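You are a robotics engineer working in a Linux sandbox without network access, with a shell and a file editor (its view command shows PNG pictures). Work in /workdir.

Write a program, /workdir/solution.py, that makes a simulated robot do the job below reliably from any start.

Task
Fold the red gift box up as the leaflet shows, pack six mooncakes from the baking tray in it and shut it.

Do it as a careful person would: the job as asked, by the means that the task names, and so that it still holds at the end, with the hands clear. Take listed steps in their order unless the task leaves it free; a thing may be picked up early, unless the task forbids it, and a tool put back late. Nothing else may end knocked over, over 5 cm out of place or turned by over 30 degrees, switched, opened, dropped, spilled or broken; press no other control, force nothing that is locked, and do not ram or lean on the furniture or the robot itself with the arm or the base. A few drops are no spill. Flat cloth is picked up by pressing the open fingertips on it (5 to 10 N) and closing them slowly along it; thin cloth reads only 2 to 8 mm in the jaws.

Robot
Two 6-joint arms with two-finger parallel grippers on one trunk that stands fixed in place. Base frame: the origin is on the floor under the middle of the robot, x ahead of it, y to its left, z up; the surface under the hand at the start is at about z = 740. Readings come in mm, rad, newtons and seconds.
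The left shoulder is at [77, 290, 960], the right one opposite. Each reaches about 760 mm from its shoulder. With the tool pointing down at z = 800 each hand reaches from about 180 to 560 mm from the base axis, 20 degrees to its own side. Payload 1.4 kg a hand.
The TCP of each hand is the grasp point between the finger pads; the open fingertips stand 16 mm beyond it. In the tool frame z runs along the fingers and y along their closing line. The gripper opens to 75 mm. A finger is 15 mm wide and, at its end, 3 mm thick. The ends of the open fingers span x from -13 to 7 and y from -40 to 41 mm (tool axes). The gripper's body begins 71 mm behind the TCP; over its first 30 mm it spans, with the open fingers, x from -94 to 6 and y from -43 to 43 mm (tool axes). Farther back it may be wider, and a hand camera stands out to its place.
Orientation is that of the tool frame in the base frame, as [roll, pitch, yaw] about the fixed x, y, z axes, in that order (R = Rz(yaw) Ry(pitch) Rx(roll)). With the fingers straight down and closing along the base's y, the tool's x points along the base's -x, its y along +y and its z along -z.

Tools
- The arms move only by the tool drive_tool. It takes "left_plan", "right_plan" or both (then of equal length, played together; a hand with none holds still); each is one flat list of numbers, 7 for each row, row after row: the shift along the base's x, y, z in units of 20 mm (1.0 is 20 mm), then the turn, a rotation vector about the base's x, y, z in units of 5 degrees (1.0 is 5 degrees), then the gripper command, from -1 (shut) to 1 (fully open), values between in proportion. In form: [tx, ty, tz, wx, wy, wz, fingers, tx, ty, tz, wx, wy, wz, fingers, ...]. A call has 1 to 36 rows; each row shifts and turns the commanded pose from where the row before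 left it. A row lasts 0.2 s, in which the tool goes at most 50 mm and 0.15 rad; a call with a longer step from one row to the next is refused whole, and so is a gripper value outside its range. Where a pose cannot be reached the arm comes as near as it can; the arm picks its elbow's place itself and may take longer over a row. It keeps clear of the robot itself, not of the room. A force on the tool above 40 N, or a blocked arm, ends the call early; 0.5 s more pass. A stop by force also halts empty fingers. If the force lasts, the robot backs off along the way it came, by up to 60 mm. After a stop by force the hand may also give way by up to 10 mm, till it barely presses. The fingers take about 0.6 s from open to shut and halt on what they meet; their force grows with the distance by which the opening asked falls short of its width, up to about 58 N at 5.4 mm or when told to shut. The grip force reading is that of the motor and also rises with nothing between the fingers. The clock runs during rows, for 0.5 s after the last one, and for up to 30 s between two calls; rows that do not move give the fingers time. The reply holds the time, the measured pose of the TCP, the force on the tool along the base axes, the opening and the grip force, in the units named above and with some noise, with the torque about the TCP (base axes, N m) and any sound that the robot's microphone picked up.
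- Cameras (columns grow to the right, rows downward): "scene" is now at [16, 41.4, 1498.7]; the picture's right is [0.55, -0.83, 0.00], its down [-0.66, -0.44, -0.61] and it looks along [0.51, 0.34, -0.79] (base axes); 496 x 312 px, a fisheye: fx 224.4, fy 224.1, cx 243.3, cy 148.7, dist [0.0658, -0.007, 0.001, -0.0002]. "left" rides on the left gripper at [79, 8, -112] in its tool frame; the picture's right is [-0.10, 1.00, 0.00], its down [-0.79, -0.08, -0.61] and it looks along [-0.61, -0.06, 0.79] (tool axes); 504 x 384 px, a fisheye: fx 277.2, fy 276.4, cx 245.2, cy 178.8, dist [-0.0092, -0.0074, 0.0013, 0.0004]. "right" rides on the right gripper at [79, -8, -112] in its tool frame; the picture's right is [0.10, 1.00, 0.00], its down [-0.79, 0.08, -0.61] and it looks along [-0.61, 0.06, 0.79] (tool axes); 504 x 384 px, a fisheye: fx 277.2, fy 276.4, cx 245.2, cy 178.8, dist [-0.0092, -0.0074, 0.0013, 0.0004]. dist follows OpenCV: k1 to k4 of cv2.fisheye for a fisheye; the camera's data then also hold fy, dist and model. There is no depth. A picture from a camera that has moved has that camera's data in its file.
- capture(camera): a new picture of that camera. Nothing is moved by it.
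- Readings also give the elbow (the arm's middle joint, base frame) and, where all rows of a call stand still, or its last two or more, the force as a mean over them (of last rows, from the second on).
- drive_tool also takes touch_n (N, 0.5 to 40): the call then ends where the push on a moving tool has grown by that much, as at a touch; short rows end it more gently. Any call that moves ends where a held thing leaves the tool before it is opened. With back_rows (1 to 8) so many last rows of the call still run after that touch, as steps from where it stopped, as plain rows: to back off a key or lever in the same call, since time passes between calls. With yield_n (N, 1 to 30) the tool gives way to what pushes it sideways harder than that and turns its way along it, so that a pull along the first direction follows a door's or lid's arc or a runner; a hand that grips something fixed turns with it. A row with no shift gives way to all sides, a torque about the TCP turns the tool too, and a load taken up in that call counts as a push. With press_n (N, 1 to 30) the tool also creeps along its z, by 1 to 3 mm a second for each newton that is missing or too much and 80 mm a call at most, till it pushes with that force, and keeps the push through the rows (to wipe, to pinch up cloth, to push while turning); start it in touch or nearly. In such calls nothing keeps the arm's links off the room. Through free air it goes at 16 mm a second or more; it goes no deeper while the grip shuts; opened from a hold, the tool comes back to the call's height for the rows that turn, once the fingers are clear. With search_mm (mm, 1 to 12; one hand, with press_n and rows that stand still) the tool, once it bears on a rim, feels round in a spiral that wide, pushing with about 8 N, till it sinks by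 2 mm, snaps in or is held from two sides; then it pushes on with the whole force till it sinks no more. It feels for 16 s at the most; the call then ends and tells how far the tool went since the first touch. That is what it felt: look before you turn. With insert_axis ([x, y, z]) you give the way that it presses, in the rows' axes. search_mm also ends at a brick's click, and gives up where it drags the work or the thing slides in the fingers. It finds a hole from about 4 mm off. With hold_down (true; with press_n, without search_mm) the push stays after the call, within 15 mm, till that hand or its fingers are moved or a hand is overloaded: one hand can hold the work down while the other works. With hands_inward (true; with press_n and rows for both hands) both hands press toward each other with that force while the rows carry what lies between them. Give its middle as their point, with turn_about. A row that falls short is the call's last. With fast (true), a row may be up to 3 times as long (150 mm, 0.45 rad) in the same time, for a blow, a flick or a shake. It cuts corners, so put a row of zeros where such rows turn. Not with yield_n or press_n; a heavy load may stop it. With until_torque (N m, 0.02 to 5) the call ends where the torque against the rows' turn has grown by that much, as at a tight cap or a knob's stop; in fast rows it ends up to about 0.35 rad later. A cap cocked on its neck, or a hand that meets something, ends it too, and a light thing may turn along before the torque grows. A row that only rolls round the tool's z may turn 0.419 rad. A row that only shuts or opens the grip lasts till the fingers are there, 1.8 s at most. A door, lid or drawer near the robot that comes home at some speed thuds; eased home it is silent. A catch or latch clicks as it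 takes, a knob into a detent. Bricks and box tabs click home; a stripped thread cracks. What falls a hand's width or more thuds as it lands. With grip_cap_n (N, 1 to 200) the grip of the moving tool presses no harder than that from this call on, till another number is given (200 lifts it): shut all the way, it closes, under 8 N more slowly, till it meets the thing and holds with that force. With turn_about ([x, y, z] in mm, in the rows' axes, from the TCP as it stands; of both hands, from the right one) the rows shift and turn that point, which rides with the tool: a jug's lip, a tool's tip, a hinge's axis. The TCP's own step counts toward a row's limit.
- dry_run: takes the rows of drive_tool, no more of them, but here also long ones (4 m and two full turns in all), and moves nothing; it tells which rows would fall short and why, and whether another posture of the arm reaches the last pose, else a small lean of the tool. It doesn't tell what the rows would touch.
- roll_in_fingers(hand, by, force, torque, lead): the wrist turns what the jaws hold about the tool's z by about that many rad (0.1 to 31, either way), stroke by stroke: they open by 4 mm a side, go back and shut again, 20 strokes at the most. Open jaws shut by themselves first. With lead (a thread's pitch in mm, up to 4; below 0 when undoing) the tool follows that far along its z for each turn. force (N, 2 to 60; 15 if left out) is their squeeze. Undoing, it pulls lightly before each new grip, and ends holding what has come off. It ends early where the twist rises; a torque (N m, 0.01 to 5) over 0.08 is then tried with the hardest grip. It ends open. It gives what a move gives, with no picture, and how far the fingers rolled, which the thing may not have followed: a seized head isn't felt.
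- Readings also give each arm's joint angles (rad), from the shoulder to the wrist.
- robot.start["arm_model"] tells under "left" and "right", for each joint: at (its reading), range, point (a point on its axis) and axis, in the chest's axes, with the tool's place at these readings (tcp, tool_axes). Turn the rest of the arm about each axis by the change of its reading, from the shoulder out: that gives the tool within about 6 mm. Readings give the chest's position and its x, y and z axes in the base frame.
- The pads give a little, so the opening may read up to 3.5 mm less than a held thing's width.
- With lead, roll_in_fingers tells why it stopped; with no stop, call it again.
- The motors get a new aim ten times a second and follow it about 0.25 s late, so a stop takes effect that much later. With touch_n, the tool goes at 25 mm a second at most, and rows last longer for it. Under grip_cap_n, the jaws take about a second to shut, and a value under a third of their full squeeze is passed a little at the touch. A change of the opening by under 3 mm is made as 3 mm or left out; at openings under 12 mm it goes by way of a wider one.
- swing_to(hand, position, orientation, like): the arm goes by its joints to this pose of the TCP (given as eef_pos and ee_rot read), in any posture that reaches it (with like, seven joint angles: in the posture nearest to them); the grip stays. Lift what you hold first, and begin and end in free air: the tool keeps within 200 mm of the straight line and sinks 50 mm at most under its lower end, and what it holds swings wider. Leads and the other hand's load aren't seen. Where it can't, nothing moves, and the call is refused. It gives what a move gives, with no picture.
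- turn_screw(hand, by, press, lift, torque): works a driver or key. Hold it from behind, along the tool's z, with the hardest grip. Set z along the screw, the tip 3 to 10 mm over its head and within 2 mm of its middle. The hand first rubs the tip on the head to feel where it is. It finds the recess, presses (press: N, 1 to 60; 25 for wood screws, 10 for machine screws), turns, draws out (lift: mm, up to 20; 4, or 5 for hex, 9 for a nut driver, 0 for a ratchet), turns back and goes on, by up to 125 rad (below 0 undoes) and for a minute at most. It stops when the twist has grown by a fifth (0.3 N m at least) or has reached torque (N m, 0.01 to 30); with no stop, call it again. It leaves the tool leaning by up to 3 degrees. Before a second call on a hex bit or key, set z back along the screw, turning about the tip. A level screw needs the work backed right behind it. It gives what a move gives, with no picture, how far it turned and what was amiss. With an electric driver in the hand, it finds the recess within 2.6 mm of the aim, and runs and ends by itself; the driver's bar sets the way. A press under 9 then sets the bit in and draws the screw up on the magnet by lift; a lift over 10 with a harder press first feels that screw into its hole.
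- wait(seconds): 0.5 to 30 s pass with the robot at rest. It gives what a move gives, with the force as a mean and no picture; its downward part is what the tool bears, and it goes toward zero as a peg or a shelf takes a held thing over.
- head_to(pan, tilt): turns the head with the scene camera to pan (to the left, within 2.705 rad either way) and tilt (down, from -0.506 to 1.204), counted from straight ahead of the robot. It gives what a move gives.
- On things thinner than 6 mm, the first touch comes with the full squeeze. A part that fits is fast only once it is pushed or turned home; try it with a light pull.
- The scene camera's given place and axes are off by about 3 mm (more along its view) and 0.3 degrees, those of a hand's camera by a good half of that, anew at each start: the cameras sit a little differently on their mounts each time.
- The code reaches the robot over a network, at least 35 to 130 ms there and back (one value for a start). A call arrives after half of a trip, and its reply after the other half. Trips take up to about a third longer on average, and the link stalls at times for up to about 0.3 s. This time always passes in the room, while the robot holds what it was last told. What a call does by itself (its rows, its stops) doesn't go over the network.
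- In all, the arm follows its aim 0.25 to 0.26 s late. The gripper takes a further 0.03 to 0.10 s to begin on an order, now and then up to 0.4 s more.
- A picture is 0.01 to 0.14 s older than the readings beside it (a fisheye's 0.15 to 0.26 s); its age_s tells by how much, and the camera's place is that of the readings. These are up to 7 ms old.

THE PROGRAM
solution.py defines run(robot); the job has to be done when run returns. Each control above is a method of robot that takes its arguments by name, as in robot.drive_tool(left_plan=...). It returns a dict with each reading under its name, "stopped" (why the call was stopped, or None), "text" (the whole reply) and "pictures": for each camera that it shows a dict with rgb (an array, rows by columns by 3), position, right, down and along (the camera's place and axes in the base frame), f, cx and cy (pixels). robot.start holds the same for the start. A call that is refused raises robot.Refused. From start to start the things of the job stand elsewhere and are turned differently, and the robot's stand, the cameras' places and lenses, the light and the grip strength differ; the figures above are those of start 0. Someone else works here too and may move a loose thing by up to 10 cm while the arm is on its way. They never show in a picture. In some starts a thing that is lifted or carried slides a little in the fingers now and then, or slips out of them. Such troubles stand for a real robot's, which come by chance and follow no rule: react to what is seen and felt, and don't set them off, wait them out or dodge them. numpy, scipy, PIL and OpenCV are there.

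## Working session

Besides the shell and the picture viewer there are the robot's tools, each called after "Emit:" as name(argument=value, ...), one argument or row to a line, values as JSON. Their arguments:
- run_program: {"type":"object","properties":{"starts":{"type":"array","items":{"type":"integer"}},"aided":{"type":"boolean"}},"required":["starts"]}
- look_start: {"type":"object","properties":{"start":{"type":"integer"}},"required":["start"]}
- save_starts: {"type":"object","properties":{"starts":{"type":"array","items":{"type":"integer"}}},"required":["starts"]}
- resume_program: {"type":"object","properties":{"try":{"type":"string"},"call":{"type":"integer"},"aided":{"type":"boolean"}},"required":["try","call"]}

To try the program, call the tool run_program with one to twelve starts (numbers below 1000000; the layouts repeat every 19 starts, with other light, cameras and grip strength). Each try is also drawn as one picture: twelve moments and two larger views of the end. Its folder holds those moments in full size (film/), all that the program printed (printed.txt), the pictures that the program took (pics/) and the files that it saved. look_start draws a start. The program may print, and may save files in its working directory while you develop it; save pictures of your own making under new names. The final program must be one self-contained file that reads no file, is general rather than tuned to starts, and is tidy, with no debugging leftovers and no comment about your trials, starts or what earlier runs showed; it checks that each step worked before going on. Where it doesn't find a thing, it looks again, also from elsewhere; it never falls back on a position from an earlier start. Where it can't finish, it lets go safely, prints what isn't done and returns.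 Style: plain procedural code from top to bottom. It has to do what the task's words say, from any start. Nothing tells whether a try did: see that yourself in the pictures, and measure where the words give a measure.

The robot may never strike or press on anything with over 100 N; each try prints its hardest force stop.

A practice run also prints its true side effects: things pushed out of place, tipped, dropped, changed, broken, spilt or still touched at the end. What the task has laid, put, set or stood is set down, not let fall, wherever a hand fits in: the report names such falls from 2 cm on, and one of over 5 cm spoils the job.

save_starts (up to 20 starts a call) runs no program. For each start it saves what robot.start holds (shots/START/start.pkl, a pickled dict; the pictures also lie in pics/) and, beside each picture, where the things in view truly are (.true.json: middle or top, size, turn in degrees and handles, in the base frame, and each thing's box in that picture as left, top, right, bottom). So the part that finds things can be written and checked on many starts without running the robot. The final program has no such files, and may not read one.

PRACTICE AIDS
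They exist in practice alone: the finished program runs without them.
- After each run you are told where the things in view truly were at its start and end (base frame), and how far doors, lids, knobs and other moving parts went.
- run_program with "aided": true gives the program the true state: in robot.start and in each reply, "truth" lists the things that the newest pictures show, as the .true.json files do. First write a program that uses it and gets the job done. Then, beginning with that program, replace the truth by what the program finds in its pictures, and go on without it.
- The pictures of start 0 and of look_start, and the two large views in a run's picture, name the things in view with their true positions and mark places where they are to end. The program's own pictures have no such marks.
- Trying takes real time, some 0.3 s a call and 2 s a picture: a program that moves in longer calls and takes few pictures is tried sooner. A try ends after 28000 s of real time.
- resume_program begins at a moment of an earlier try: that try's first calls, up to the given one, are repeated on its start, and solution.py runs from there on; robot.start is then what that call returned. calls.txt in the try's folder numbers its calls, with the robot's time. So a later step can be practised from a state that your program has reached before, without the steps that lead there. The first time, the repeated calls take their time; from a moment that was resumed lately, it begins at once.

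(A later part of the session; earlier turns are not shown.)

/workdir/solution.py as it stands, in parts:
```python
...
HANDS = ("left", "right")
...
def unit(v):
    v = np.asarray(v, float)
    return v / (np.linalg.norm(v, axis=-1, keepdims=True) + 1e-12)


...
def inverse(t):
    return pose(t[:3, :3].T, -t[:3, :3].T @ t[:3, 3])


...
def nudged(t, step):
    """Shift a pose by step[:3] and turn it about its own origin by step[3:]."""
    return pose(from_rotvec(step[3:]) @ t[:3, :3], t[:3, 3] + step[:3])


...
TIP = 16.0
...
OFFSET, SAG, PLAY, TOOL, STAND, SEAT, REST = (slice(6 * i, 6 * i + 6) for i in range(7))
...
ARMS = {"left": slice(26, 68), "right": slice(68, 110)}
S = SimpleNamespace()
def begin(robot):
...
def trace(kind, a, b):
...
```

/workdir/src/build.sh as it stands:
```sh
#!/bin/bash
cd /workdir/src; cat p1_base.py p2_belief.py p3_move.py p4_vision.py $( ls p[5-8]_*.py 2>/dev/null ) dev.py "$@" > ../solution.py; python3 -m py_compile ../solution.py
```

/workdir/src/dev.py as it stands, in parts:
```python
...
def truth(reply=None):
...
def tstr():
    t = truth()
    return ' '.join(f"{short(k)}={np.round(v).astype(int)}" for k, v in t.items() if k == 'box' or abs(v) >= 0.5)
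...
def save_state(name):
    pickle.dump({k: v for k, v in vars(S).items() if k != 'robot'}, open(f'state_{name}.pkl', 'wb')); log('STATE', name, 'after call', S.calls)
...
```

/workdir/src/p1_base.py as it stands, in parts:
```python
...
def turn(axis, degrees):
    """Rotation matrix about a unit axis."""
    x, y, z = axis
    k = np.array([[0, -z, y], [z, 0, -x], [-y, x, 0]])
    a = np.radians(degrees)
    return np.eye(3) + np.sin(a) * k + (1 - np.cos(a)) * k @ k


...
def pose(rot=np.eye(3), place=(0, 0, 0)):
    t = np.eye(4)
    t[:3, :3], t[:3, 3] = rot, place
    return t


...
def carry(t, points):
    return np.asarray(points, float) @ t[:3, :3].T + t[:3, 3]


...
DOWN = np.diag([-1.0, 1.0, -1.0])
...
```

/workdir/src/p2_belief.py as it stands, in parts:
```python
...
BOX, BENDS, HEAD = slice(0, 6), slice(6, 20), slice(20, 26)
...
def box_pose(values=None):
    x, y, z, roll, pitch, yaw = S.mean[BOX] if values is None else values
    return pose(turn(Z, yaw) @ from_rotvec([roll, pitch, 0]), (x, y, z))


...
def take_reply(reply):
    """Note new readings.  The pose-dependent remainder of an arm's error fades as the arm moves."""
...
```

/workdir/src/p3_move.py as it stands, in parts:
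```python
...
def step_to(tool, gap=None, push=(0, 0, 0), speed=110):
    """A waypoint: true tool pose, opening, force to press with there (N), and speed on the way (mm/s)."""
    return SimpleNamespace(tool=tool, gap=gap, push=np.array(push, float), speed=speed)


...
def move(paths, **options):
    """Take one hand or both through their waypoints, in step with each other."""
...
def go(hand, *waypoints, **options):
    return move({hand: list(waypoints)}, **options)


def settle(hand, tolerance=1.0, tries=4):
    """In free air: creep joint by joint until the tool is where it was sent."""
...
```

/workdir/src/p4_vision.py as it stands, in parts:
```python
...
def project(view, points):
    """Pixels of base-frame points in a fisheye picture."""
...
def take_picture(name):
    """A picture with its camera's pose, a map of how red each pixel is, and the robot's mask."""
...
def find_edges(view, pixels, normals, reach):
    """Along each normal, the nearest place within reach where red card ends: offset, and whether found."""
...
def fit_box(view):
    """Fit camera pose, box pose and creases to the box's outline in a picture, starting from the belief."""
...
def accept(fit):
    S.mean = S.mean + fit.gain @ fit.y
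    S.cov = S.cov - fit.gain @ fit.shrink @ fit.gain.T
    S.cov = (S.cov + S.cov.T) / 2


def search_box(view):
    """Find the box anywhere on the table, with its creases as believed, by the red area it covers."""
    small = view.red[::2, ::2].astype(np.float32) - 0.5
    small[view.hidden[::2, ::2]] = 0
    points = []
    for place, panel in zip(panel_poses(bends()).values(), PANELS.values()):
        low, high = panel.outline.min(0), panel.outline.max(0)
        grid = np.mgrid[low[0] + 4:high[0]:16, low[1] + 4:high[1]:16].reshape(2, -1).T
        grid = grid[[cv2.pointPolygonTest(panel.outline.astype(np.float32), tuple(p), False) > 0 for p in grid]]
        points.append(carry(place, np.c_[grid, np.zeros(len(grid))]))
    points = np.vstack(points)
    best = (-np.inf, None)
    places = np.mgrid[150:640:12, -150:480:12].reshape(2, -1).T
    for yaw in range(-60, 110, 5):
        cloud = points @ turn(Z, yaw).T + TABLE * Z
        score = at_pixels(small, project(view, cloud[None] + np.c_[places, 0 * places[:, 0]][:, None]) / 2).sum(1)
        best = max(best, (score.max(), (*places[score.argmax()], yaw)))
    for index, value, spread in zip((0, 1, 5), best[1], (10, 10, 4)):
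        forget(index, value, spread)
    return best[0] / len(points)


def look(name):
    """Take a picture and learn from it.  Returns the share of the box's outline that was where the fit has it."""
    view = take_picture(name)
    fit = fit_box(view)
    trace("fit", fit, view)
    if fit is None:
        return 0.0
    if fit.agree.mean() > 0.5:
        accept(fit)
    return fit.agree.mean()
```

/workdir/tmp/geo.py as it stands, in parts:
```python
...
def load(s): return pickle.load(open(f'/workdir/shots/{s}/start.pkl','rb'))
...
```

```bash
cd /workdir; cut -c1-200 runs/007_start3/log.txt | head -72; ls runs/007_start3 | tr '\n' ' '
```

```text
/workdir/runs/007_start3 True
#1 t=3 l tip [-70.  250.  263.1] e [ 0.   0.  -0.9] F [-2.6 -2.  -1.7] gap 75.1 0.0  | box=[357 171 741   8   0] 
#1 t=3 r tip [ -49.7 -449.3  263.8] e [ 0.3  0.7 -0.2] F [-3.  -0.4 -1.9] gap 75.1 0.1  | box=[357 171 741   8   0] 
search 0.4425926 [366. 174. 740.   0.   0.  10.]
#3 look scene n=262 ok=0.95 chi=1 box [359.4 171.2   8.4] cam [ 0.3  0.2  0.5  0.1 -0.1  0. ]  | box=[357 171 741   8   0]
#4 t=12 l tip [  0.4  -0.2 112. ] e [-0.8  0.5 -2. ] F [-4.6  2.2 -0.2] gap 75.1 0.0  | box=[357 171 741   8   0] 
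#5 t=13 l tip [  2.7  -1.3 113.8] e [ 1.5 -0.6 -0.3] F [-2.2  1.5  0.4] gap 75.1 0.1  | box=[357 171 741   8   0] 
#6 t=14 l tip [  1.   -1.  113.5] e [-0.2 -0.3 -0.5] F [ 2.5 -0.5  0.2] gap 75.1 0.1  | box=[357 171 741   8   0] 
#7 look left n=172 ok=1.00 chi=3 box [359.2 169.9   8.4] cam [ 5.9  4.8  5.1 -1.2 -1.2 -3. ]  | box=[357 171 741   8   0]
#8 t=17 l tip [-25.6  21.3  64.5] e [-0.5  1.1 -0.2] F [-0.5  1.2 -0.6] gap 75.1 0.1  | box=[357 171 741   8   0] 
#9 t=18 l tip [-24.1  20.1  64.9] e [ 1.  -0.2  0.1] F [ 0.5  0.  -0.9] gap 75.1 0.1  | box=[357 171 741   8   0] 
#10 t=19 l tip [-24.6  19.8  65.7] e [ 0.5 -0.5  0.9] F [ 0.1  0.2 -0.1] gap 75.1 0.0  | box=[357 171 741   8   0] 
#11 t=20 l tip [-25.4  20.1  65. ] e [-0.4 -0.1  0.2] F [-1.5  2.4  0.1] gap 75.1 0.1  | box=[357 171 741   8   0] 
#12 look left n=152 ok=0.99 chi=1 box [359.4 170.5   8.4] cam [-1.8  0.4  0.7  0.   0.1 -0.2]  | box=[357 171 741   8   0]
#13 t=23 l tip [ 0.6 -4.6 63.6] e [-0.6  1.  -1.5] F [-3.6  2.6  0.4] gap 75.1 0.0  | box=[357 171 741   8   0] 
#14 t=24 l tip [ 2.  -5.9 65.9] e [ 0.8 -0.2  0.8] F [ 0.1 -0.4 -0.7] gap 75.1 0.1  | box=[357 171 741   8   0] 
#15 t=25 l tip [ 0.6 -5.4 64.5] e [-0.6  0.2 -0.6] F [ 4.  -2.  -0.5] gap 75.1 0.0  | box=[357 171 741   8   0] 
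#16 look left n=140 ok=0.96 chi=1 box [359.7 171.1   8.3] cam [ 0.3  1.1 -0.7 -0.2 -0.4 -0. ]  | box=[357 171 741   8   0]
#17 t=29 l tip [-46.3 238.4 191.3] e [-0.6  0.3 -2.7] F [-0.7 -0.9 -1. ] gap 75.1 0.3  | box=[357 171 741   8   0] 
#18 t=33 r tip [-23.8 -58.6 114.8] e [ 2.5 -2.7 -0.1] F [-3.3 -4.2 -0.2] gap 75.1 0.1  | box=[357 171 741   8   0] 
#19 t=34 r tip [-27.6 -54.9 114.8] e [-1.3  1.1 -0.1] F [-3.1 -3.4  0.2] gap 75.1 0.0  | box=[357 171 741   8   0] 
#20 t=35 r tip [-23.6 -54.5 116.8] e [2.7 1.4 1.8] F [-2.1 -2.4 -0.2] gap 75.1 0.2  | box=[357 171 741   8   0] 
#21 t=36 r tip [-28.2 -58.8 108.1] e [-1.9 -2.8 -6.8] F [-2.5 -1.9 -0.7] gap 75.1 0.0  | box=[357 171 741   8   0] 
#22 t=37 r tip [-25.9 -56.7 112.4] e [ 0.4 -0.7 -2.6] F [ 0.4 -0.5 -1.3] gap 75.1 0.0  | box=[357 171 741   8   0] 
#23 look right n=196 ok=1.00 chi=5 box [358.7 171.1   8.4] cam [ 4.5 -6.  -0.  -0.6  2.3 -4. ]  | box=[357 171 741   8   0]
#24 t=40 r tip [-27.8 -42.5  62.3] e [-1.7 -1.1 -4.8] F [ 2.3  3.3 -0.4] gap 75.1 0.1  | box=[357 171 741   8   0] 
#25 t=41 r tip [-25.8 -41.4  67.2] e [0.2 0.  0.1] F [-0.6 -0.  -0.9] gap 75.1 0.1  | box=[357 171 741   8   0] 
#26 look right n=131 ok=0.98 chi=3 box [357.7 171.2   8.3] cam [-1.4  1.3  1.1  0.1  0.5  0.4]  | box=[357 171 741   8   0]
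#27 t=44 r tip [-20.5 -48.2  67.7] e [ 1.2 -1.2  1.1] F [ 0.1 -0.9  1.2] gap 75.1 0.1  | box=[357 171 741   8   0] 
#28 t=45 r tip [-21.5 -46.3  65.6] e [ 0.3  0.7 -1. ] F [-0.4 -2.7  1.4] gap 75.1 0.0  | box=[357 171 741   8   0] 
#29 t=46 r tip [-22.5 -46.7  66.8] e [-0.7  0.3  0.2] F [-0.2 -0.8 -1.5] gap 75.1 0.0  | box=[357 171 741   8   0] 
#30 look right n=177 ok=0.95 chi=8 box [356.1 170.3   8.2] cam [ 1.6 -2.2 -2.4  0.1  0.2  0.5]  | box=[357 171 741   8   0]
#31 t=50 r tip [-110.7 -359.6  142.5] e [-2.5 -1.1 -1.5] F [-1.9  0.8 -1. ] gap 75.1 0.0  | box=[357 171 741   8   0] 
STATE cal after call 31
left [0.01, -0.47, -0.25, -0.77, -1.11, -2.93] [0.0, 0.06, 0.05, 0.35, 0.6, 0.61] [-0.01, 0.01, -0.0, 0.01, 0.01, -0.02] [0.67, 1.68, -3.15, -0.08, -0.04, 0.38] [-1.19, 0.02, 1.11, -0.0, -0.07, 0.03] 
right [-1.74, 0.05, 0.08, 1.45, -1.38, 2.48] [0.0, 0.06, 0.04, 0.69, 0.49, 0.47] [-0.02, 0.01, 0.01, -0.02, 0.02, -0.01] [1.97, 0.18, 1.79, 0.3, 0.01, 0.39] [3.16, 0.12, 0.73, -0.11, -0.05, 0.12] [0.0
#32 t=54 l tip [-0.5 -1.   7.6] e [-0.5 -1.  -0.4] F [ 1.  -0.   0.2] gap 0.0 38.1  | box=[357 171 741   8   0] 
#33 t=55 l tip [0.1 0.6 7.8] e [ 0.1  0.6 -0.2] F [ 1.6 -0.5 -0.1] gap 0.0 38.5  | box=[357 171 741   8   0] 
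#34 t=56 l tip [ 2.2 -1.3  6.4] e [ 2.2 -1.3  3.4] F [-2.3  3.2  3.8] gap 0.0 37.8  | box=[357 171 741   8   0] 
#35 t=57 l tip [ 2.2 -1.2  6.2] e [ 2.2 -1.2  8.2] F [0.6 1.3 8.3] gap 0.0 37.4  | box=[357 171 741   8   0] 
#36 t=58 l tip [ 2.1 -1.3  5.9] e [ 2.1 -1.3 12.9] F [ 0.7  1.1 10.8] gap 0.0 38.0  | box=[357 171 741   8   0] 
#37 t=60 l tip [ 2.1 -1.3  5.3] e [ 2.1 -1.3 22.3] F [-2.3  2.2 16.8] gap 0.0 38.2  | box=[357 171 741   8   0] 
#38 t=61 l tip [ 2.1 -1.2  4.8] e [ 2.1 -1.2 31.8] F [-2.8  1.8 23.1] gap 0.0 38.0  | box=[357 171 741   8   0] 
#39 t=62 l tip [3.3 0.2 4.8] e [-1.7  0.9 31.8] F [-3.5  1.2 21.3] gap 0.0 37.9  | box=[357 171 741   8   0] 
#40 t=64 l tip [ 2.  -1.1  5.3] e [ 6.9 -1.8 32.3] F [ 2.  -0.3 20.8] gap 0.0 38.2  | box=[357 171 741   8   0] 
#41 t=65 l tip [3.1 0.8 4.9] e [ 2.4 -4.2 31.9] F [-3.   0.1 23.5] gap 0.0 38.1  | box=[357 171 741   8   0] 
#42 t=66 l tip [ 1.9 -1.5  4.9] e [ 2.6  3.4 31.9] F [-1.9  1.8 21.4] gap 0.0 38.0  | box=[357 171 741   8   0] 
#43 t=68 l tip [ 3.  -0.5  5.8] e [ 3.  -0.5 22.8] F [ 2.5 -0.2 12. ] gap 0.0 38.6  | box=[357 171 741   8   0] 
#44 t=69 l tip [ 2.5 -1.2  6.2] e [ 2.5 -1.2 13.2] F [ 1.9 -0.9  7.5] gap 0.0 38.7  | box=[357 171 741   8   0] 
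#45 t=70 l tip [ 2.6 -1.3  6.8] e [ 2.6 -1.3  3.8] F [ 3.4 -1.7  1.3] gap 0.0 37.9  | box=[357 171 741   8   0] 
#46 t=72 l tip [-1.   1.  30.3] e [-1.   1.  -2.7] F [ 1.2 -1.3 -1.8] gap 0.0 38.4  | box=[357 171 742   8   0] 
#47 t=74 l tip [ 59.3 -60.1   9.4] e [-0.7 -0.1  1.4] F [0.6 0.  1.8] gap 0.0 38.1  | box=[357 171 741   8   0] 
#48 t=75 l tip [ 60.  -60.3   9.4] e [ 0.  -0.3  1.4] F [0.4 0.5 4.1] gap 0.0 38.2  | box=[358 171 741   8   0] 
#49 t=76 l tip [ 61.3 -61.2   9.4] e [ 1.3 -1.2  1.4] F [-2.   1.8  3. ] gap 0.0 38.8  | box=[358 170 741   8   0] 
#50 t=77 l tip [ 61.6 -60.3   9.2] e [ 1.6 -0.3  1.2] F [-0.8  1.7  3.8] gap 0.0 37.8  | box=[358 170 741   8   0] 
#51 t=78 l tip [ 60.8 -61.    9.2] e [ 0.8 -1.   1.2] F [-2.   0.3  3.4] gap 0.0 37.9  | box=[358 170 741   8   0] 
#52 t=79 l tip [ 62.2 -61.8   9.1] e [ 2.2 -1.8  6.1] F [-1.   1.5  5.6] gap 0.0 38.0  | box=[359 170 741   9   0] 
#53 t=80 l tip [ 64.2 -63.4   9.1] e [ 4.2 -3.4 11.1] F [-1.4  1.4  6.3] gap 0.0 38.4  | box=[361 169 741   9   0] 
#54 t=81 l tip [ 67.2 -65.7   8.4] e [ 7.2 -5.7 15.4] F [-2.   1.5 10.1] gap 0.0 38.3  | box=[365 167 741   9   0] 
#55 t=83 l tip [ 74.6 -70.1   7.6] e [ 14.6 -10.1  24.6] F [-5.1  3.7 15.3] gap 0.0 38.4  | box=[372 163 741   9   0] 
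#56 t=84 l tip [ 82.8 -75.9   7.4] e [ 22.8 -15.9  34.4] F [-6.8  4.8 19.5] gap 0.0 38.0  | box=[382 158 741   9   0] 
#57 t=85 l tip [ 90.6 -79.3   7.2] e [ 25.6 -18.6  34.2] F [-5.4  3.6 16.1] gap 0.0 37.6  | box=[389 155 741   9   0] 
#58 t=87 l tip [ 89.2 -81.    8. ] e [ 34.2 -21.7  35. ] F [-0.3  1.3 11.6] gap 0.0 38.3  | box=[389 154 741   9   0] 
#59 t=88 l tip [ 90.4 -79.    7.7] e [ 29.7 -24.   34.7] F [-4.1  1.3 14. ] gap 0.0 38.1  | box=[389 154 741   9   0] 
#60 t=89 l tip [ 90.2 -82.4   7.5] e [ 30.9 -17.4  34.5] F [-4.9  4.8 14.5] gap 0.0 38.5  | box=[390 154 741   9   0] 
#61 t=90 l tip [ 91.1 -80.3   8.7] e [ 31.1 -20.3  25.7] F [ 2.3 -2.1  3. ] gap 0.0 37.8  | box=[390 154 741   9   0] 
#62 t=92 l tip [ 83.6 -75.5   9.4] e [ 23.6 -15.5  16.4] F [ 2.7 -0.8  0.4] gap 0.0 37.8  | box=[383 158 741   9   0] 
#63 t=93 l tip [ 70.8 -66.3   9.8] e [10.8 -6.3  6.8] F [ 1.3 -1.3 -0.5] gap 0.0 37.9  | box=[376 163 741   8   0] 
#64 t=94 l tip [ 58.7 -58.   28.9] e [-1.3  2.  -4.1] F [ 1.7 -0.3 -3.9] gap 0.0 38.4  | box=[375 163 742   8   0] 
#65 t=98 l tip [-41.3   1.3   7.6] e [-1.3  1.3 -0.4] F [ 0.6 -0.6  3.1] gap 0.0 38.3  | box=[375 163 742   8   0] 
#66 t=98 l tip [-41.8   0.6   7.7] e [-1.8  0.6 -0.3] F [-3.5  2.6  3.5] gap 0.0 38.5  | box=[375 163 742   8   0] 
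#67 t=99 l tip [-41.4   0.7   7.8] e [-1.4  0.7 -0.2] F [-1.7  1.1  3.2] gap 0.0 38.4  | box=[375 163 742   8   0] 
calls.txt film film.png log.txt pics printed.txt rec.pkl solution.py state_cal.pkl v003_scene.jpg v007_left.jpg v012_left.jpg v016_left.jpg v023_right.jpg v026_right.jpg v030_right.jpg 
```

```bash
cd /workdir; cut -c1-150 runs/007_start3/log.txt | tail -15; python3 - <<'E'
import pickle,numpy as np
np.set_printoptions(precision=2,suppress=True,linewidth=200)
rec=pickle.load(open('runs/007_start3/rec.pkl','rb'))
for i in [0,2,3,4,9,10,12,14,15,16,21,24,26,27]:
    q,qc,F,M,(T,P,A)=rec[i]
    tau=np.cross(A,T[:3,3]-P)@F/1000+A@M
    print(i,'dq',q-qc,'tau',tau,'F',F,M)
E
```

```text
#68 t=100 l tip [-40.9   1.    7.8] e [-0.9  1.  -0.2] F [-1.7  0.8  1.4] gap 0.0 38.2  | box=[375 163 742   8   0] 
#69 t=101 l tip [-41.2   0.1   7.7] e [-1.2  0.1 -0.3] F [-2.3 -0.1  3.3] gap 0.0 37.7  | box=[375 163 742   8   0] 
#70 t=102 l tip [-41.1   0.9   7.2] e [-1.1  0.9  4.2] F [ 0.2 -0.1  7.2] gap 0.0 38.4  | box=[375 163 741   8   0] 
#71 t=104 l tip [-41.1   0.7   6.7] e [-1.1  0.7  8.7] F [-0.8  2.7 13.1] gap 0.0 38.3  | box=[375 163 741   8   0] 
#72 t=105 l tip [-41.5   0.3   6.4] e [-1.5  0.3 13.4] F [-2.3  3.7 18.5] gap 0.0 38.1  | box=[375 163 741   8   0] 
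#73 t=106 l tip [-42.2   0.6   4.4] e [-2.2  0.6 21.4] F [-4.6  7.1 30.2] gap 0.0 38.2  | box=[375 163 741   8   0] 
#74 t=107 l tip [-46.1   0.6   7.9] e [-6.1  0.6 34.9] F [-0.3  0.2  2.2] gap 0.0 0.1 stopped in row 3 (left hand): the force on the tool passed its l
#75 t=109 l tip [-52.7   2.    8.5] e [-17.7   2.7  35.5] F [0.1 0.4 0.5] gap 0.0 0.0 stopped in row 6 (left hand): the force on the tool passed its l
#76 t=110 l tip [-51.4  -0.8   8.5] e [-6.5 -1.5 35.5] F [1.  0.1 2.9] gap 0.0 0.0 stopped in row 5 (left hand): the force on the tool passed its limi
#77 t=112 l tip [-51.8  -2.4   8.5] e [-12.5  -7.3  35.5] F [0.2 0.7 1.3] gap 0.0 0.1 stopped in row 6 (left hand): the force on the tool passed its l
#78 t=114 l tip [-53.   -2.8   8.9] e [-12.3   2.2  35.9] F [1.1 0.5 0.6] gap 0.0 0.1 stopped in row 5 (left hand): the force on the tool passed its l
#79 t=115 l tip [-48.1  -4.6   4.4] e [-8.1 -4.6 21.4] F [-1.6  9.3 34.6] gap 0.4 1.6  | box=[374 163 741   8   0] 
#80 t=117 l tip [-47.1  -4.9   6.4] e [-7.1 -4.9 13.4] F [-0.2  3.6 19.2] gap 0.0 0.6  | box=[374 163 741   8   0] 
#81 t=118 l tip [-46.8  -4.6   6.9] e [-6.8 -4.6  3.9] F [0.2 1.8 8.8] gap 0.0 0.1  | box=[374 163 741   8   0] 
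#82 t=119 l tip [-36.2  -0.2  27.5] e [ 3.8 -0.2 -5.5] F [-1.8  0.7 -1.9] gap 0.0 0.0  | box=[375 164 742   8   0] 
0 dq [-0.22 -1.21 -0.28  0.86 -0.21 -0.05] tau [-0.46 -0.52  0.85  0.95  0.21 -0.1 ] F [-2.7, 2.8, 3.8] [-0.07, -0.06, -0.02]
2 dq [-0.13 -2.68 -0.96  2.44  0.02  0.06] tau [-0.38 -3.29 -1.53  0.48  0.15 -0.11] F [0.5, 1.2, 10.8] [-0.07, 0.02, -0.04]
3 dq [-0.14 -4.14 -1.12  4.06 -0.09 -0.09] tau [-0.2  -4.52 -1.14  1.47  0.06 -0.05] F [-2.6, 1.8, 16.8] [-0.06, -0.01, 0.0]
4 dq [-0.15 -5.37 -1.66  6.17 -0.11 -0.11] tau [ 0.01 -6.34 -1.86  1.89 -0.03 -0.06] F [-3.0, 1.4, 23.1] [-0.04, 0.05, -0.03]
9 dq [ 0.09 -1.99 -2.42  4.38  0.75  0.48] tau [-0.44 -4.06 -2.53  0.1   0.25  0.  ] F [2.5, 0.2, 12.0] [0.06, 0.02, 0.06]
10 dq [-0.12 -0.82 -1.36  2.08  0.5  -0.09] tau [-0.05 -2.62 -1.82 -0.06  0.02 -0.04] F [2.0, -0.6, 7.5] [0.01, 0.09, -0.03]
12 dq [-0.03 -1.62 -0.61  0.83  0.08  0.01] tau [-0.25 -1.67 -0.51  0.06  0.13 -0.05] F [-1.2, 1.3, 5.6] [0.09, 0.12, 0.0]
14 dq [ 0.08 -2.93 -0.57  0.42  0.38  0.12] tau [-0.02 -3.3  -1.31 -0.21  0.   -0.02] F [-2.2, 1.2, 10.1] [0.05, 0.12, -0.02]
15 dq [-0.01 -3.97 -0.69 -0.42  0.29  0.14] tau [-0.07 -4.69 -1.08  0.03  0.05  0.01] F [-5.6, 2.9, 15.3] [0.06, 0.1, 0.03]
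16 dq [-0.08 -4.88 -1.17 -1.05  0.03 -0.01] tau [-0.04 -6.17 -1.45 -0.14  0.04 -0.03] F [-7.4, 3.8, 19.5] [0.06, 0.07, -0.01]
21 dq [ 0.21 -0.79 -1.84 -5.9   0.87  0.2 ] tau [ 0.14 -1.91 -2.12 -1.04  0.    0.  ] F [2.6, -1.7, 3.0] [0.04, -0.06, 0.02]
24 dq [-0.06 -1.53 -0.76  1.99  0.08  0.05] tau [-0.01 -1.88 -1.19 -0.07 -0.22  0.05] F [0.2, -0.1, 7.2] [0.08, 0.05, 0.01]
26 dq [-0.11 -3.46 -1.02  4.17 -0.62 -0.2 ] tau [-0.5  -3.97 -1.12  0.86 -0.34 -0.05] F [-2.8, 3.3, 18.5] [0.08, 0.16, 0.03]
27 dq [-0.41 -5.   -1.35  6.41 -1.38 -0.4 ] tau [-0.89 -6.37 -1.34  1.57 -0.56 -0.19] F [-5.6, 6.4, 30.2] [0.02, 0.1, 0.0]
```

View /workdir/runs/007_start3/v016_left.jpg

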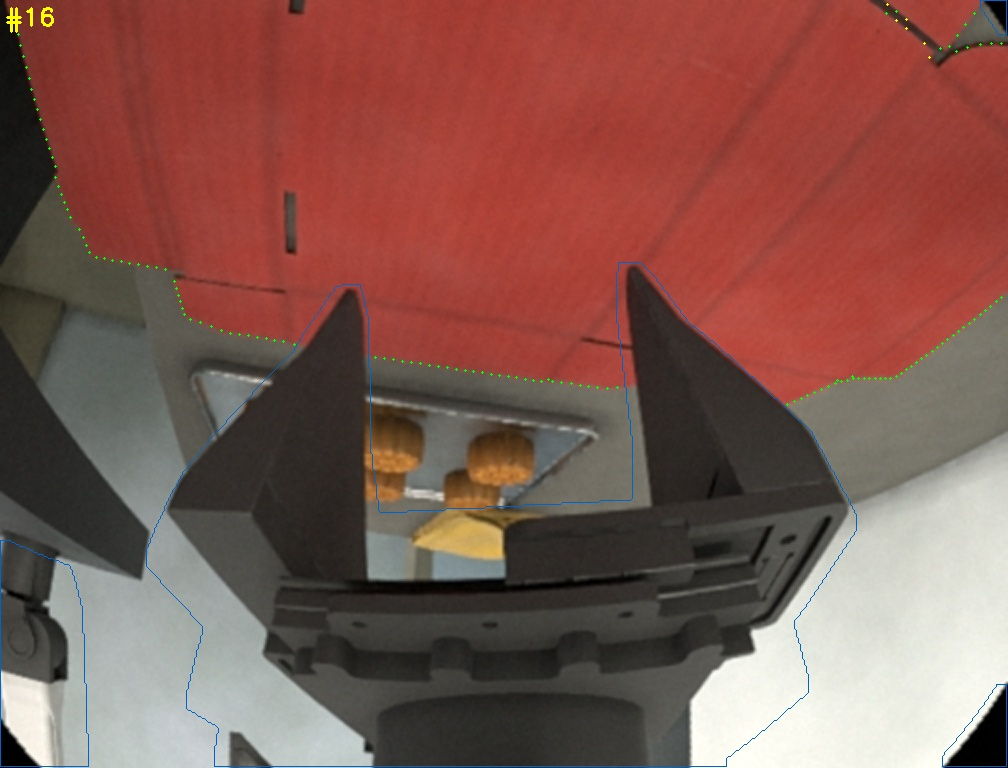

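```bash
cd /workdir/src; sed -i 's/^GIVE = .*/GIVE = np.array([0.72, 0.72, 0.72, 5.7, 5.7, 5.7])      # degrees that each joint yields per N m/' p3_move.py
python3 - <<'E'
s=open('p4_vision.py').read()
s=s.replace('''def search_box(view):''','''def finger_rims(gap):
    """Points on the outline of both fingers as their own camera sees it (tool frame), and the way along it."""
    rims = []
    for s in (1, -1):
        corners = np.array([(6, 21.5, -50), (6, 7, -13), (6, 1.7, TIP), (6, 0, TIP), (-6, 0, TIP), (-28, 0, -13)])
        corners = (corners + (0, gap / 2, 0)) * (1, s, 1)
        for i, count in ((0, 8), (1, 12), (2, 3), (4, 12)):
            a, b = corners[i], corners[i + 1]
            rims += [(a + t * (b - a), s * unit(b - a)) for t in np.linspace(0.15, 0.85, count)]
    return np.array(rims)[:, 0], np.array(rims)[:, 1]


def fit_fingers(view):
    """Learn how the camera sits on its hand from the fingers' outline against the red card."""
    index = np.arange(110)[ARMS[view.name]][SEAT]
    points, along = finger_rims(S.now[view.name + "_finger_gap"])
    prior, y, mount = S.cov[np.ix_(index, index)], np.zeros(6), inverse(view.read) @ view.given

    def pixels(y, points):
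        lens = SimpleNamespace(**{**vars(view), "pose": mount @ nudged(np.eye(4), S.mean[index] + y)})
        return project(lens, points)
    bare = SimpleNamespace(smooth=view.smooth, hidden=np.zeros_like(view.hidden))
    for reach in (9, 5, 2.5):
        here = pixels(y, points)
        inward = unit((pixels(y, points + along) - here)[:, ::-1] * (1, -1))
        offset, found = find_edges(bare, here, inward, np.full(len(here), reach))
        jac = np.transpose([((pixels(y + 0.05 * e, points) - here) * inward).sum(1) / 0.05 for e in np.eye(6)])
        weight = found / (1 + (2 * offset / reach) ** 2) ** 2
        spread = np.linalg.inv(np.linalg.inv(prior) + (jac.T * weight) @ jac)
        y = y + spread @ (jac.T @ (weight * offset) - np.linalg.solve(prior, y))
    trace("fingers", offset, found)
    if found.sum() > 15:
        accept(SimpleNamespace(y=y, gain=S.cov[:, index] @ np.linalg.inv(prior), shrink=prior - spread))


def search_box(view):''')
open('p4_vision.py','w').write(s)
E
cat > ../tmp/t1.py <<'E'
import sys,os,pickle;sys.path.insert(0,'/workdir');os.chdir('/workdir/tmp')
import solution as M
from solution import *
np.set_printoptions(precision=1,suppress=True,linewidth=220)
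class R:
    def __init__(s,st): s.start=st
    def capture(s,camera): return s.start
res=[];seats=[]
def tr(k,a,b):
    if k=='fingers': res.append(np.where(b,a,np.nan))
M.trace=tr
for s in range(19):
    st=pickle.load(open(f'/workdir/shots/{s}/start.pkl','rb'));begin(R(st));v=take_picture('left');fit_fingers(v)
    print(s,np.isfinite(res[-1]).sum(),S.mean[ARMS['left']][SEAT],np.nanstd(res[-1]).round(2))
    if np.isfinite(res[-1]).sum()>30: seats.append(S.mean[ARMS['left']][SEAT])
print(np.mean(seats,0),np.std(seats,0));print(np.nanmedian(res,0).reshape(2,-1))
for run in ['006_start0','006_start3']:
    st,log=pickle.load(open(f'../runs/{run}/cal.pkl','rb'))
    for hand in HANDS:
        res.clear();o=[]
        for h,r,c,p,Rm in log:
            if h!=hand: continue
            r=dict(st,**r);r['pictures']={h:c};begin(R(r));v=take_picture(h);fit_fingers(v)
            if np.isfinite(res[-1]).sum()>55:o.append(S.mean[ARMS[h]][SEAT])
        print(run,hand,len(o),np.mean(o,0),np.std(o,0));print(np.nanmedian(res,0).reshape(2,-1))
E
./build.sh x1.py; python3 ../tmp/t1.py 2>&1 | grep -v Warn
```

```text
  print(np.mean(seats,0),np.std(seats,0));print(np.nanmedian(res,0).reshape(2,-1))
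  print(run,hand,len(o),np.mean(o,0),np.std(o,0));print(np.nanmedian(res,0).reshape(2,-1))
0 31 [ 2.2 -0.3 -0.5  0.   0.1 -0. ] 0.75
1 33 [ 1.7  0.5 -0.4  0.   0.1  0. ] 0.44
2 35 [1.1 2.5 0.  0.  0.1 0.1] 0.67
3 32 [ 0.5  2.6  0.2 -0.   0.1  0.1] 0.57
4 36 [-0.2  1.8  0.7 -0.   0.   0. ] 0.52
5 34 [ 0.7  1.3 -0.2  0.   0.1  0.1] 0.51
6 40 [ 0.6 -1.6 -0.3  0.1  0.1  0.1] 0.65
7 19 [-0.1  0.9  0.4 -0.   0.  -0. ] 0.49
8 33 [-1.3  0.8  0.2  0.  -0.   0.1] 0.53
9 32 [-0.5  1.2  0.1  0.1  0.   0.1] 0.54
10 31 [-1.3  3.   0.9 -0.1 -0.   0. ] 0.54
11 34 [-0.3  1.   0.2  0.   0.   0. ] 0.67
12 35 [-0.2  2.6  0.4 -0.1  0.   0. ] 0.43
13 26 [-0.6  0.7  0.2  0.   0.   0. ] 0.57
14 42 [-0.2  0.8  1.  -0.   0.   0.1] 0.6
15 31 [ 0.7  1.3  0.  -0.   0.1  0. ] 0.55
16 28 [-2.1  0.8  0.6 -0.  -0.1  0. ] 0.55
17 35 [ 0.4 -0.4 -0.1  0.1  0.1  0.1] 0.7
18 31 [ 0.5  1.6  0.1 -0.   0.1  0. ] 0.52
[0.3 1.2 0.2 0.  0.1 0.1] [0.9 1.2 0.4 0.1 0.1 0. ]
[[-1.  -0.7 -0.7 -0.7 -0.5 -0.5 -0.3 -0.2 -0.  -0.1 -0.1 -0.1 -0.1 -0.1 -0.1 -0.1 -0.2 -0.1 -0.1 -0.1  1.4  1.6  1.5 -0.1 -0.2 -0.3 -0.4 -0.5 -0.5 -0.5 -0.4 -0.3 -0.2 -0.1 -0.1]
 [ nan  nan  nan  nan  nan  nan  nan  nan  nan  nan  nan  nan  nan  nan  nan  nan  nan  nan -0.4 -0.   0.5  0.9  1.1  0.1  0.1  0.1 -0.  -0.  -0.  -0.1 -1.3 -0.  -0.4 -0.1  0.1]]
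006_start0 left 7 [ 2.3  0.4 -0.5  0.1  0.2  0.1] [0.2 0.2 0.4 0.  0.  0.1]
[[-0.8 -0.8 -0.7 -0.6 -0.6 -0.5 -0.5 -0.2  0.1  0.   0.1  0.1 -0.  -0.   0.  -0.1 -0.1 -0.  -0.1 -0.1  0.9  0.9  0.8 -0.3 -0.6 -0.6 -0.7 -0.7 -0.7 -0.8 -0.6 -0.6 -0.5 -0.3 -0.3]
 [-0.7 -0.7 -0.6 -0.6 -0.6 -0.5 -0.4 -0.2 -0.1 -0.1 -0.1 -0.1 -0.1 -0.1 -0.2 -0.2 -0.2 -0.3 -0.3 -0.3  1.3  1.4  1.4  0.2  0.1  0.  -0.1 -0.2 -0.6 -0.6 -0.4 -0.3 -0.2 -0.2 -0.1]]
006_start0 right 12 [1.2 1.8 0.4 0.  0.1 0.1] [0.3 0.3 0.2 0.  0.  0.1]
[[-0.9 -0.8 -0.8 -0.7 -0.6 -0.5 -0.5 -0.2 -0.  -0.1  0.  -0.  -0.1 -0.1 -0.1 -0.1 -0.2 -0.1 -0.1 -0.1  1.6  1.9  0.7 -0.  -0.  -0.2 -0.2 -0.4 -0.7 -0.7 -0.6 -0.6 -0.3 -0.3 -0.1]
 [-0.6 -0.6 -0.4 -0.3 -0.3 -0.2 -0.1  0.   0.   0.  -0.  -0.1 -0.1 -0.  -0.1 -0.1 -0.2 -0.2 -0.1 -0.1  1.7  2.1  nan  0.1 -0.1 -0.1 -0.1 -0.2 -0.3 -0.4 -0.2 -0.1 -0.1  0.   0. ]]
006_start3 left 5 [-0.1  2.6 -1.2  0.   0.   0.1] [0.1 0.2 0.4 0.  0.  0.1]
[[-1.2 -0.9 -0.8 -0.8 -0.7 -0.6 -0.5 -0.5 -0.  -0.  -0.  -0.  -0.1 -0.1 -0.1 -0.1 -0.1 -0.1 -0.1 -0.1  1.3  1.5  1.3 -0.2 -0.3 -0.5 -0.3 -0.6 -0.6 -0.6 -0.6 -0.5 -0.3 -0.3 -0.2]
 [-1.2 -0.9 -0.9 -0.7 -0.8 -0.7 -0.7 -0.6 -0.  -0.1 -0.1 -0.  -0.1 -0.1 -0.1 -0.1 -0.1 -0.2 -0.2 -0.2  0.8  1.1  1.1 -0.  -0.1 -0.2 -0.3 -0.5 -0.6 -0.5 -0.4 -0.5 -0.3 -0.2 -0.1]]
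006_start3 right 10 [ 0.2  1.6  3.3 -0.   0.   0.1] [0.4 0.3 0.2 0.  0.  0. ]
[[-0.8 -0.7 -0.7 -0.6 -0.6 -0.5 -0.2 -0.1 -0.  -0.1 -0.  -0.  -0.1 -0.1 -0.2 -0.1 -0.1 -0.1 -0.1 -0.1  2.1  2.  -0.5  0.1  0.1  0.1 -0.1 -0.2 -0.2 -0.2 -0.2 -0.2 -0.  -0.  -0. ]
 [-0.5 -0.2 -0.2 -0.1 -0.1  0.   0.1  0.1  0.   0.   0.   0.  -0.  -0.  -0.1 -0.1 -0.1 -0.1 -0.1 -0.1  2.3  2.5  nan  0.3  0.2  0.   0.1  0.  -0.1 -0.1 -0.1  0.   0.1  0.1  0.1]]
```

```bash
cd /workdir/src; sed -i 's/for i, count in ((0, 8), (1, 12), (2, 3), (4, 12)):/for i, count in ((0, 6), (1, 12), (4, 12)):/; s/\[(6, 21.5, -50), (6, 7, -13), (6, 1.7, TIP)/[(6, 22, -50), (6, 7, -13), (6, 1.7, TIP)/' p4_vision.py
python3 - <<'E'
s=open('p4_vision.py').read()
s=s.replace('''    view = take_picture(name)
    fit = fit_box(view)
''','''    view = take_picture(name)
    if name != "scene" and S.now[name + "_finger_gap"] > 70:
        fit_fingers(view)
    fit = fit_box(view)
''')
open('p4_vision.py','w').write(s)
E
cat > xc.py <<'E'
def hand_rot(hand, place, lean, spin=0, roll=0):
    d = np.asarray(place)[:2] - S.arm[hand].points[0][:2]
    return turn(Z, np.degrees(np.arctan2(d[1], d[0]))) @ turn(Y, -lean) @ turn(X, roll) @ turn(Z, spin) @ DOWN
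def calibrate(robot):
    begin(robot)
    move({'left': [step_to(pose(hand_rot('left', (280, 400), 0), (280, 400, 1020)), 75)], 'right': [step_to(pose(hand_rot('right', (300, -300), 0), (300, -300, 1020)), 75)]})
    take_reply(robot.head_to(pan=0.35, tilt=1.1)); S.calls += 1
    view = take_picture('scene'); log('search', search_box(view), S.mean[BOX])
    fit = fit_box(view); trace('fit', fit, view); accept(fit)
    for hand, views in [('left', [(0, 0, 130, 5, 0, 0), (-30, 20, 80, 15, 45, 10), (0, 0, 60, 15, -35, -15)]), ('right', [(-30, -60, 130, 20, 0, 0), (-30, -50, 80, 35, -50, 10), (-30, -50, 60, 30, 30, -15)])]:
        for u, v, z, lean, spin, roll in views:
            p = carry(box_pose(), (u, v, z))
            go(hand, step_to(pose(hand_rot(hand, p, lean, spin, roll), p), 75), step_to(pose(hand_rot(hand, p, lean, spin, roll), p), 75))
            look(hand)
        if hand == 'left': go('left', step_to(pose(hand_rot('left', (280, 400), 0), (280, 400, 950)), 75))
    go('right', step_to(pose(hand_rot('right', (300, -200), 0), (300, -200, 900)), 75))
    look('scene')
    log(list(truth()))
    save_state('cal')
def W(tip, R, gap=None, push=(0, 0, 0), speed=60, finger=0, x=0):
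    """waypoint in the box frame; the point is the tip of finger +1/-1 (or the middle)"""
    B = box_pose(); tip = np.array(tip, float)
    return step_to(B @ pose(R, tip - R @ (x, finger * (gap or 0) / 2, TIP)), gap, B[:3, :3] @ np.array(push, float), speed)
def RR(yaw=0, pitch=0, roll=0):
    """tool leaning: yaw about z, then fingers pointing forward by pitch, and to the left by roll"""
    return turn(Z, yaw) @ turn(X, roll) @ turn(Y, -pitch) @ DOWN
def true_box():
    t = truth()
    if 'box' in t:
        log('true box', t['box'], 'est', S.mean[BOX][[0, 1, 5]])
        if np.hypot(*(S.mean[:2] - t['box'][:2])) > 3 or abs(S.mean[5] - t['box'][3]) > 1.2: S.mean[[0, 1, 5]] = t['box'][0], t['box'][1], t['box'][3]
E
cat > x2.py <<'E'
def run(robot):
    calibrate(robot)
    R = RR(-20, 0, 0)
    go('left', W((0, 30, 60), R, 0, speed=120), W((0, 30, 5), R, 0), W((0, 30, 3), R, 0, (0, 0, -8)))
    R = RR(0, 10, 35)
    go('right', W((0, -162, 60), R, 0, speed=120), W((0, -162, 6), R, 0)); settle('right')
    go('right', W((0, -162, 1), R, 0, (0, 0, -1.5)))
    go('right', W((0, -151, 1), R, 0, (0, 3, -1.5), 20))
    for a in [4, 8, 14, 20, 30, 40, 50, 60]:
        d = np.array([0, -np.cos(np.radians(a)), np.sin(np.radians(a))]); n = np.array([0, d[2], -d[1]])
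        go('right', W(np.array([0, -101.5, 1.5]) + 49.7 * d, R, 0, -3 * d + .5 * n, 20))
    robot.capture(camera='right')
    go('right', W((0, -180, 60), R, 0))
    take_reply(robot.wait(seconds=3)); S.last = S.now; log(tstr())
E
./build.sh xc.py x2.py
```

```text
(no output)
```

Emit:
run_program(
  starts=[3],
  aided=true,
)

```text
start 3: the program ran to its end; ended at 66 s after 36 calls; force stops 0; side effects: giftbox is still touched; picture: runs/008_start3/film.png
truly, at the start (base frame, mm): red gift box middle [357.0, 171.0, 741.0], turned -82.0 degrees; mooncake middle [305.0, -79.0, 756.0], turned 96.0 degrees; red gift box inside top [359.0, 171.0, 743.0], turned -82.0 degrees; mooncake middle [394.0, -149.0, 756.0], turned 147.0 degrees; mooncake middle [464.0, -61.0, 756.0], turned 164.0 degrees; mooncake middle [473.0, -140.0, 756.0], turned -179.0 degrees; mooncake middle [385.0, -70.0, 756.0], turned 130.0 degrees; mooncake middle [314.0, -158.0, 756.0], turned 113.0 degrees; red gift box front wall middle [257.0, 156.0, 741.0], turned to -0.0 degrees (shut 90.0, open 0.0); red gift box wall top middle [229.0, 152.0, 741.0], turned to -0.0 degrees (shut 90.0, open 0.0); red gift box inner wall middle [202.0, 148.0, 741.0], turned to -0.0 degrees (shut 90.0, open 0.0); red gift box right front ear middle [274.0, 31.0, 741.0], turned to -0.0 degrees (shut 90.0, open 0.0); red gift box right side middle [375.0, 46.0, 741.0], turned to 0.0 degrees (shut 90.0, open 0.0); red gift box back wall middle [457.0, 186.0, 741.0], turned to -0.0 degrees (shut 90.0, open 0.0); red gift box left front ear middle [237.0, 281.0, 741.0], turned to -0.0 degrees (shut 90.0, open 0.0); red gift box left side middle [339.0, 296.0, 741.0], turned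 to 0.0 degrees (shut 90.0, open 0.0)
truly, at the end (base frame, mm): red gift box middle [357.0, 171.0, 741.0], turned -82.0 degrees; mooncake middle [305.0, -79.0, 756.0], turned 96.0 degrees; red gift box inside top [359.0, 171.0, 743.0], turned -82.0 degrees; mooncake middle [394.0, -149.0, 756.0], turned 147.0 degrees; mooncake middle [464.0, -61.0, 756.0], turned 164.0 degrees; mooncake middle [473.0, -140.0, 756.0], turned -179.0 degrees; mooncake middle [385.0, -70.0, 756.0], turned 130.0 degrees; mooncake middle [314.0, -158.0, 756.0], turned 113.0 degrees; red gift box right side middle [375.0, 46.0, 741.0], turned to 0.0 degrees (shut 90.0, open 0.0); red gift box left side middle [339.0, 296.0, 742.0], turned to 0.0 degrees (shut 90.0, open 0.0); red gift box front wall middle [257.0, 156.0, 741.0], turned to -0.0 degrees (shut 90.0, open 0.0); red gift box back wall middle [457.0, 186.0, 741.0], turned to 0.0 degrees (shut 90.0, open 0.0); baking tray middle [389.0, -109.0, 746.0], turned -84.0 degrees; red gift box wall top middle [229.0, 152.0, 741.0], turned to -0.0 degrees (shut 90.0, open 0.0); red gift box right front ear middle [274.0, 32.0, 742.0], turned to 0.0 degrees (shut 90.0, open 0.0); red gift box right back ear middle [475.0, 61.0, 742.0], turned to 0.0 degrees (shut 90.0, open 0.0)
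truly, parts that move: red gift box front wall turns from 90 (shut) to 0 (open) degrees: -0 at the start, -0 to -0 on the way, -0 at the end; red gift box wall top turns from 90 (shut) to 0 (open) degrees: -0 at the start, -0 to -0 on the way, -0 at the end; red gift box inner wall turns from 90 (shut) to 0 (open) degrees: -0 at the start, -0 to -0 on the way, -0 at the end; red gift box right front ear turns from 90 (shut) to 0 (open) degrees: -0 at the start, -0 to -0 on the way, 0 at the end; red gift box right side turns from 90 (shut) to 0 (open) degrees: 0 at the start, 0 to 0 on the way, 0 at the end; red gift box back wall turns from 90 (shut) to 0 (open) degrees: -0 at the start, -0 to -0 on the way, 0 at the end; red gift box left front ear turns from 90 (shut) to 0 (open) degrees: -0 at the start, -0 to -0 on the way, 0 at the end; red gift box left side turns from 90 (shut) to 0 (open) degrees: 0 at the start, 0 to 0 on the way, 0 at the end
```

```bash
cd /workdir; d=$(ls -d runs/* | tail -1); sed -n '/look scene/,$p' $d/log.txt | tail -n +16 | cut -c1-220
```

```text
#18 look scene n=260 ok=0.95 chi=0 box [357.1 171.3   8.2] cam [ 0.  -0.   0.1  0.   0.   0. ]  | box=[357 171 741   8   0]
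['box', 'left side', 'left front ear', 'left back ear', 'right front ear', 'right side', 'front', 'top']
STATE cal after call 18
#19 t=43 l tip [-0.6 30.5  2.8] e [-0.6  0.5 -0.2] F [-1.3  0.8 11.9] gap 0.0 37.9  | box=[357 171 741   8   0] 
#20 t=47 r tip [   0.9 -162.8    6.5] e [ 0.9 -0.8  0.5] F [ 0.6 -0.3  1.1] gap 0.0 40.2  | box=[357 171 741   8   0] 
#21 t=48 r tip [  -0.6 -162.8    4.6] e [-0.6 -0.8 -1.4] F [-0.1 -0.4  1.6] gap 0.0 40.1  | box=[357 171 741   8   0] 
#22 t=49 r tip [  -1.  -162.1    5.5] e [-1.  -0.1 -0.5] F [-2.1 -1.3  0.1] gap 0.0 40.2  | box=[357 171 741   8   0] 
#23 t=50 r tip [   0.7 -162.1    5.9] e [ 0.7 -0.1 -0.1] F [-2.7 -2.   0.9] gap 0.0 40.3  | box=[357 171 741   8   0] 
#24 t=50 r tip [  -2.2 -163.    -0.6] e [-2.2 -1.  -1.6] F [-2.4 -2.3  5.5] gap 0.0 40.2  | box=[357 171 741   8   0] 
#25 t=52 r tip [  -0.4 -150.8    1. ] e [-0.4  0.2  0. ] F [-4.5 -4.5  2.8] gap 0.0 39.5  | box=[357 171 741   8   0] 
#26 t=53 r tip [  -1.  -146.4    5.1] e [-1.   4.7  0.1] F [ 3.8  1.2 -3.2] gap 0.0 40.4  | box=[357 171 741   8   0] 
#27 t=54 r tip [  -0.9 -142.7    9.1] e [-0.9  8.   0.7] F [ 4.   0.8 -3.1] gap 0.0 39.6  | box=[357 171 741   8   0] 
#28 t=55 r tip [   2.8 -141.5   15.6] e [2.8 8.2 2.1] F [-1.6 -0.4 -1.9] gap 0.0 40.7  | box=[357 171 741   8   0] 
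#29 t=56 r tip [   4.  -140.6   21.6] e [4.  7.6 3.1] F [ 0.3 -0.6 -1.8] gap 0.0 39.8  | box=[357 171 741   8   0] 
#30 t=57 r tip [  -2.8 -136.4   26.3] e [-2.8  8.1 -0. ] F [ 0.6 -0.9 -1.8] gap 0.0 39.9  | box=[357 171 741   8   0] 
#31 t=58 r tip [  -2.9 -133.6   31.1] e [-2.9  6.  -2.3] F [-1.2 -1.1 -1. ] gap 0.0 39.9  | box=[357 171 741   8   0] 
#32 t=59 r tip [  -4.9 -129.9   33.2] e [-4.9  3.5 -6.4] F [-0.5 -0.3 -2.2] gap 0.0 40.2  | box=[357 171 741   8   0] 
#33 t=60 r tip [  -5.4 -125.3   36.3] e [-5.4  1.  -8.2] F [-2.1 -2.4 -1.5] gap 0.0 40.3  | box=[357 171 741   8   0] 
#34 t=62 r tip [  -2.3 -179.5   56.5] e [-2.3  0.5 -3.5] F [ 2.5  1.7 -1.3] gap 0.0 40.3  | box=[357 171 741   8   0] 
box=[357 171 741   8   0]
```

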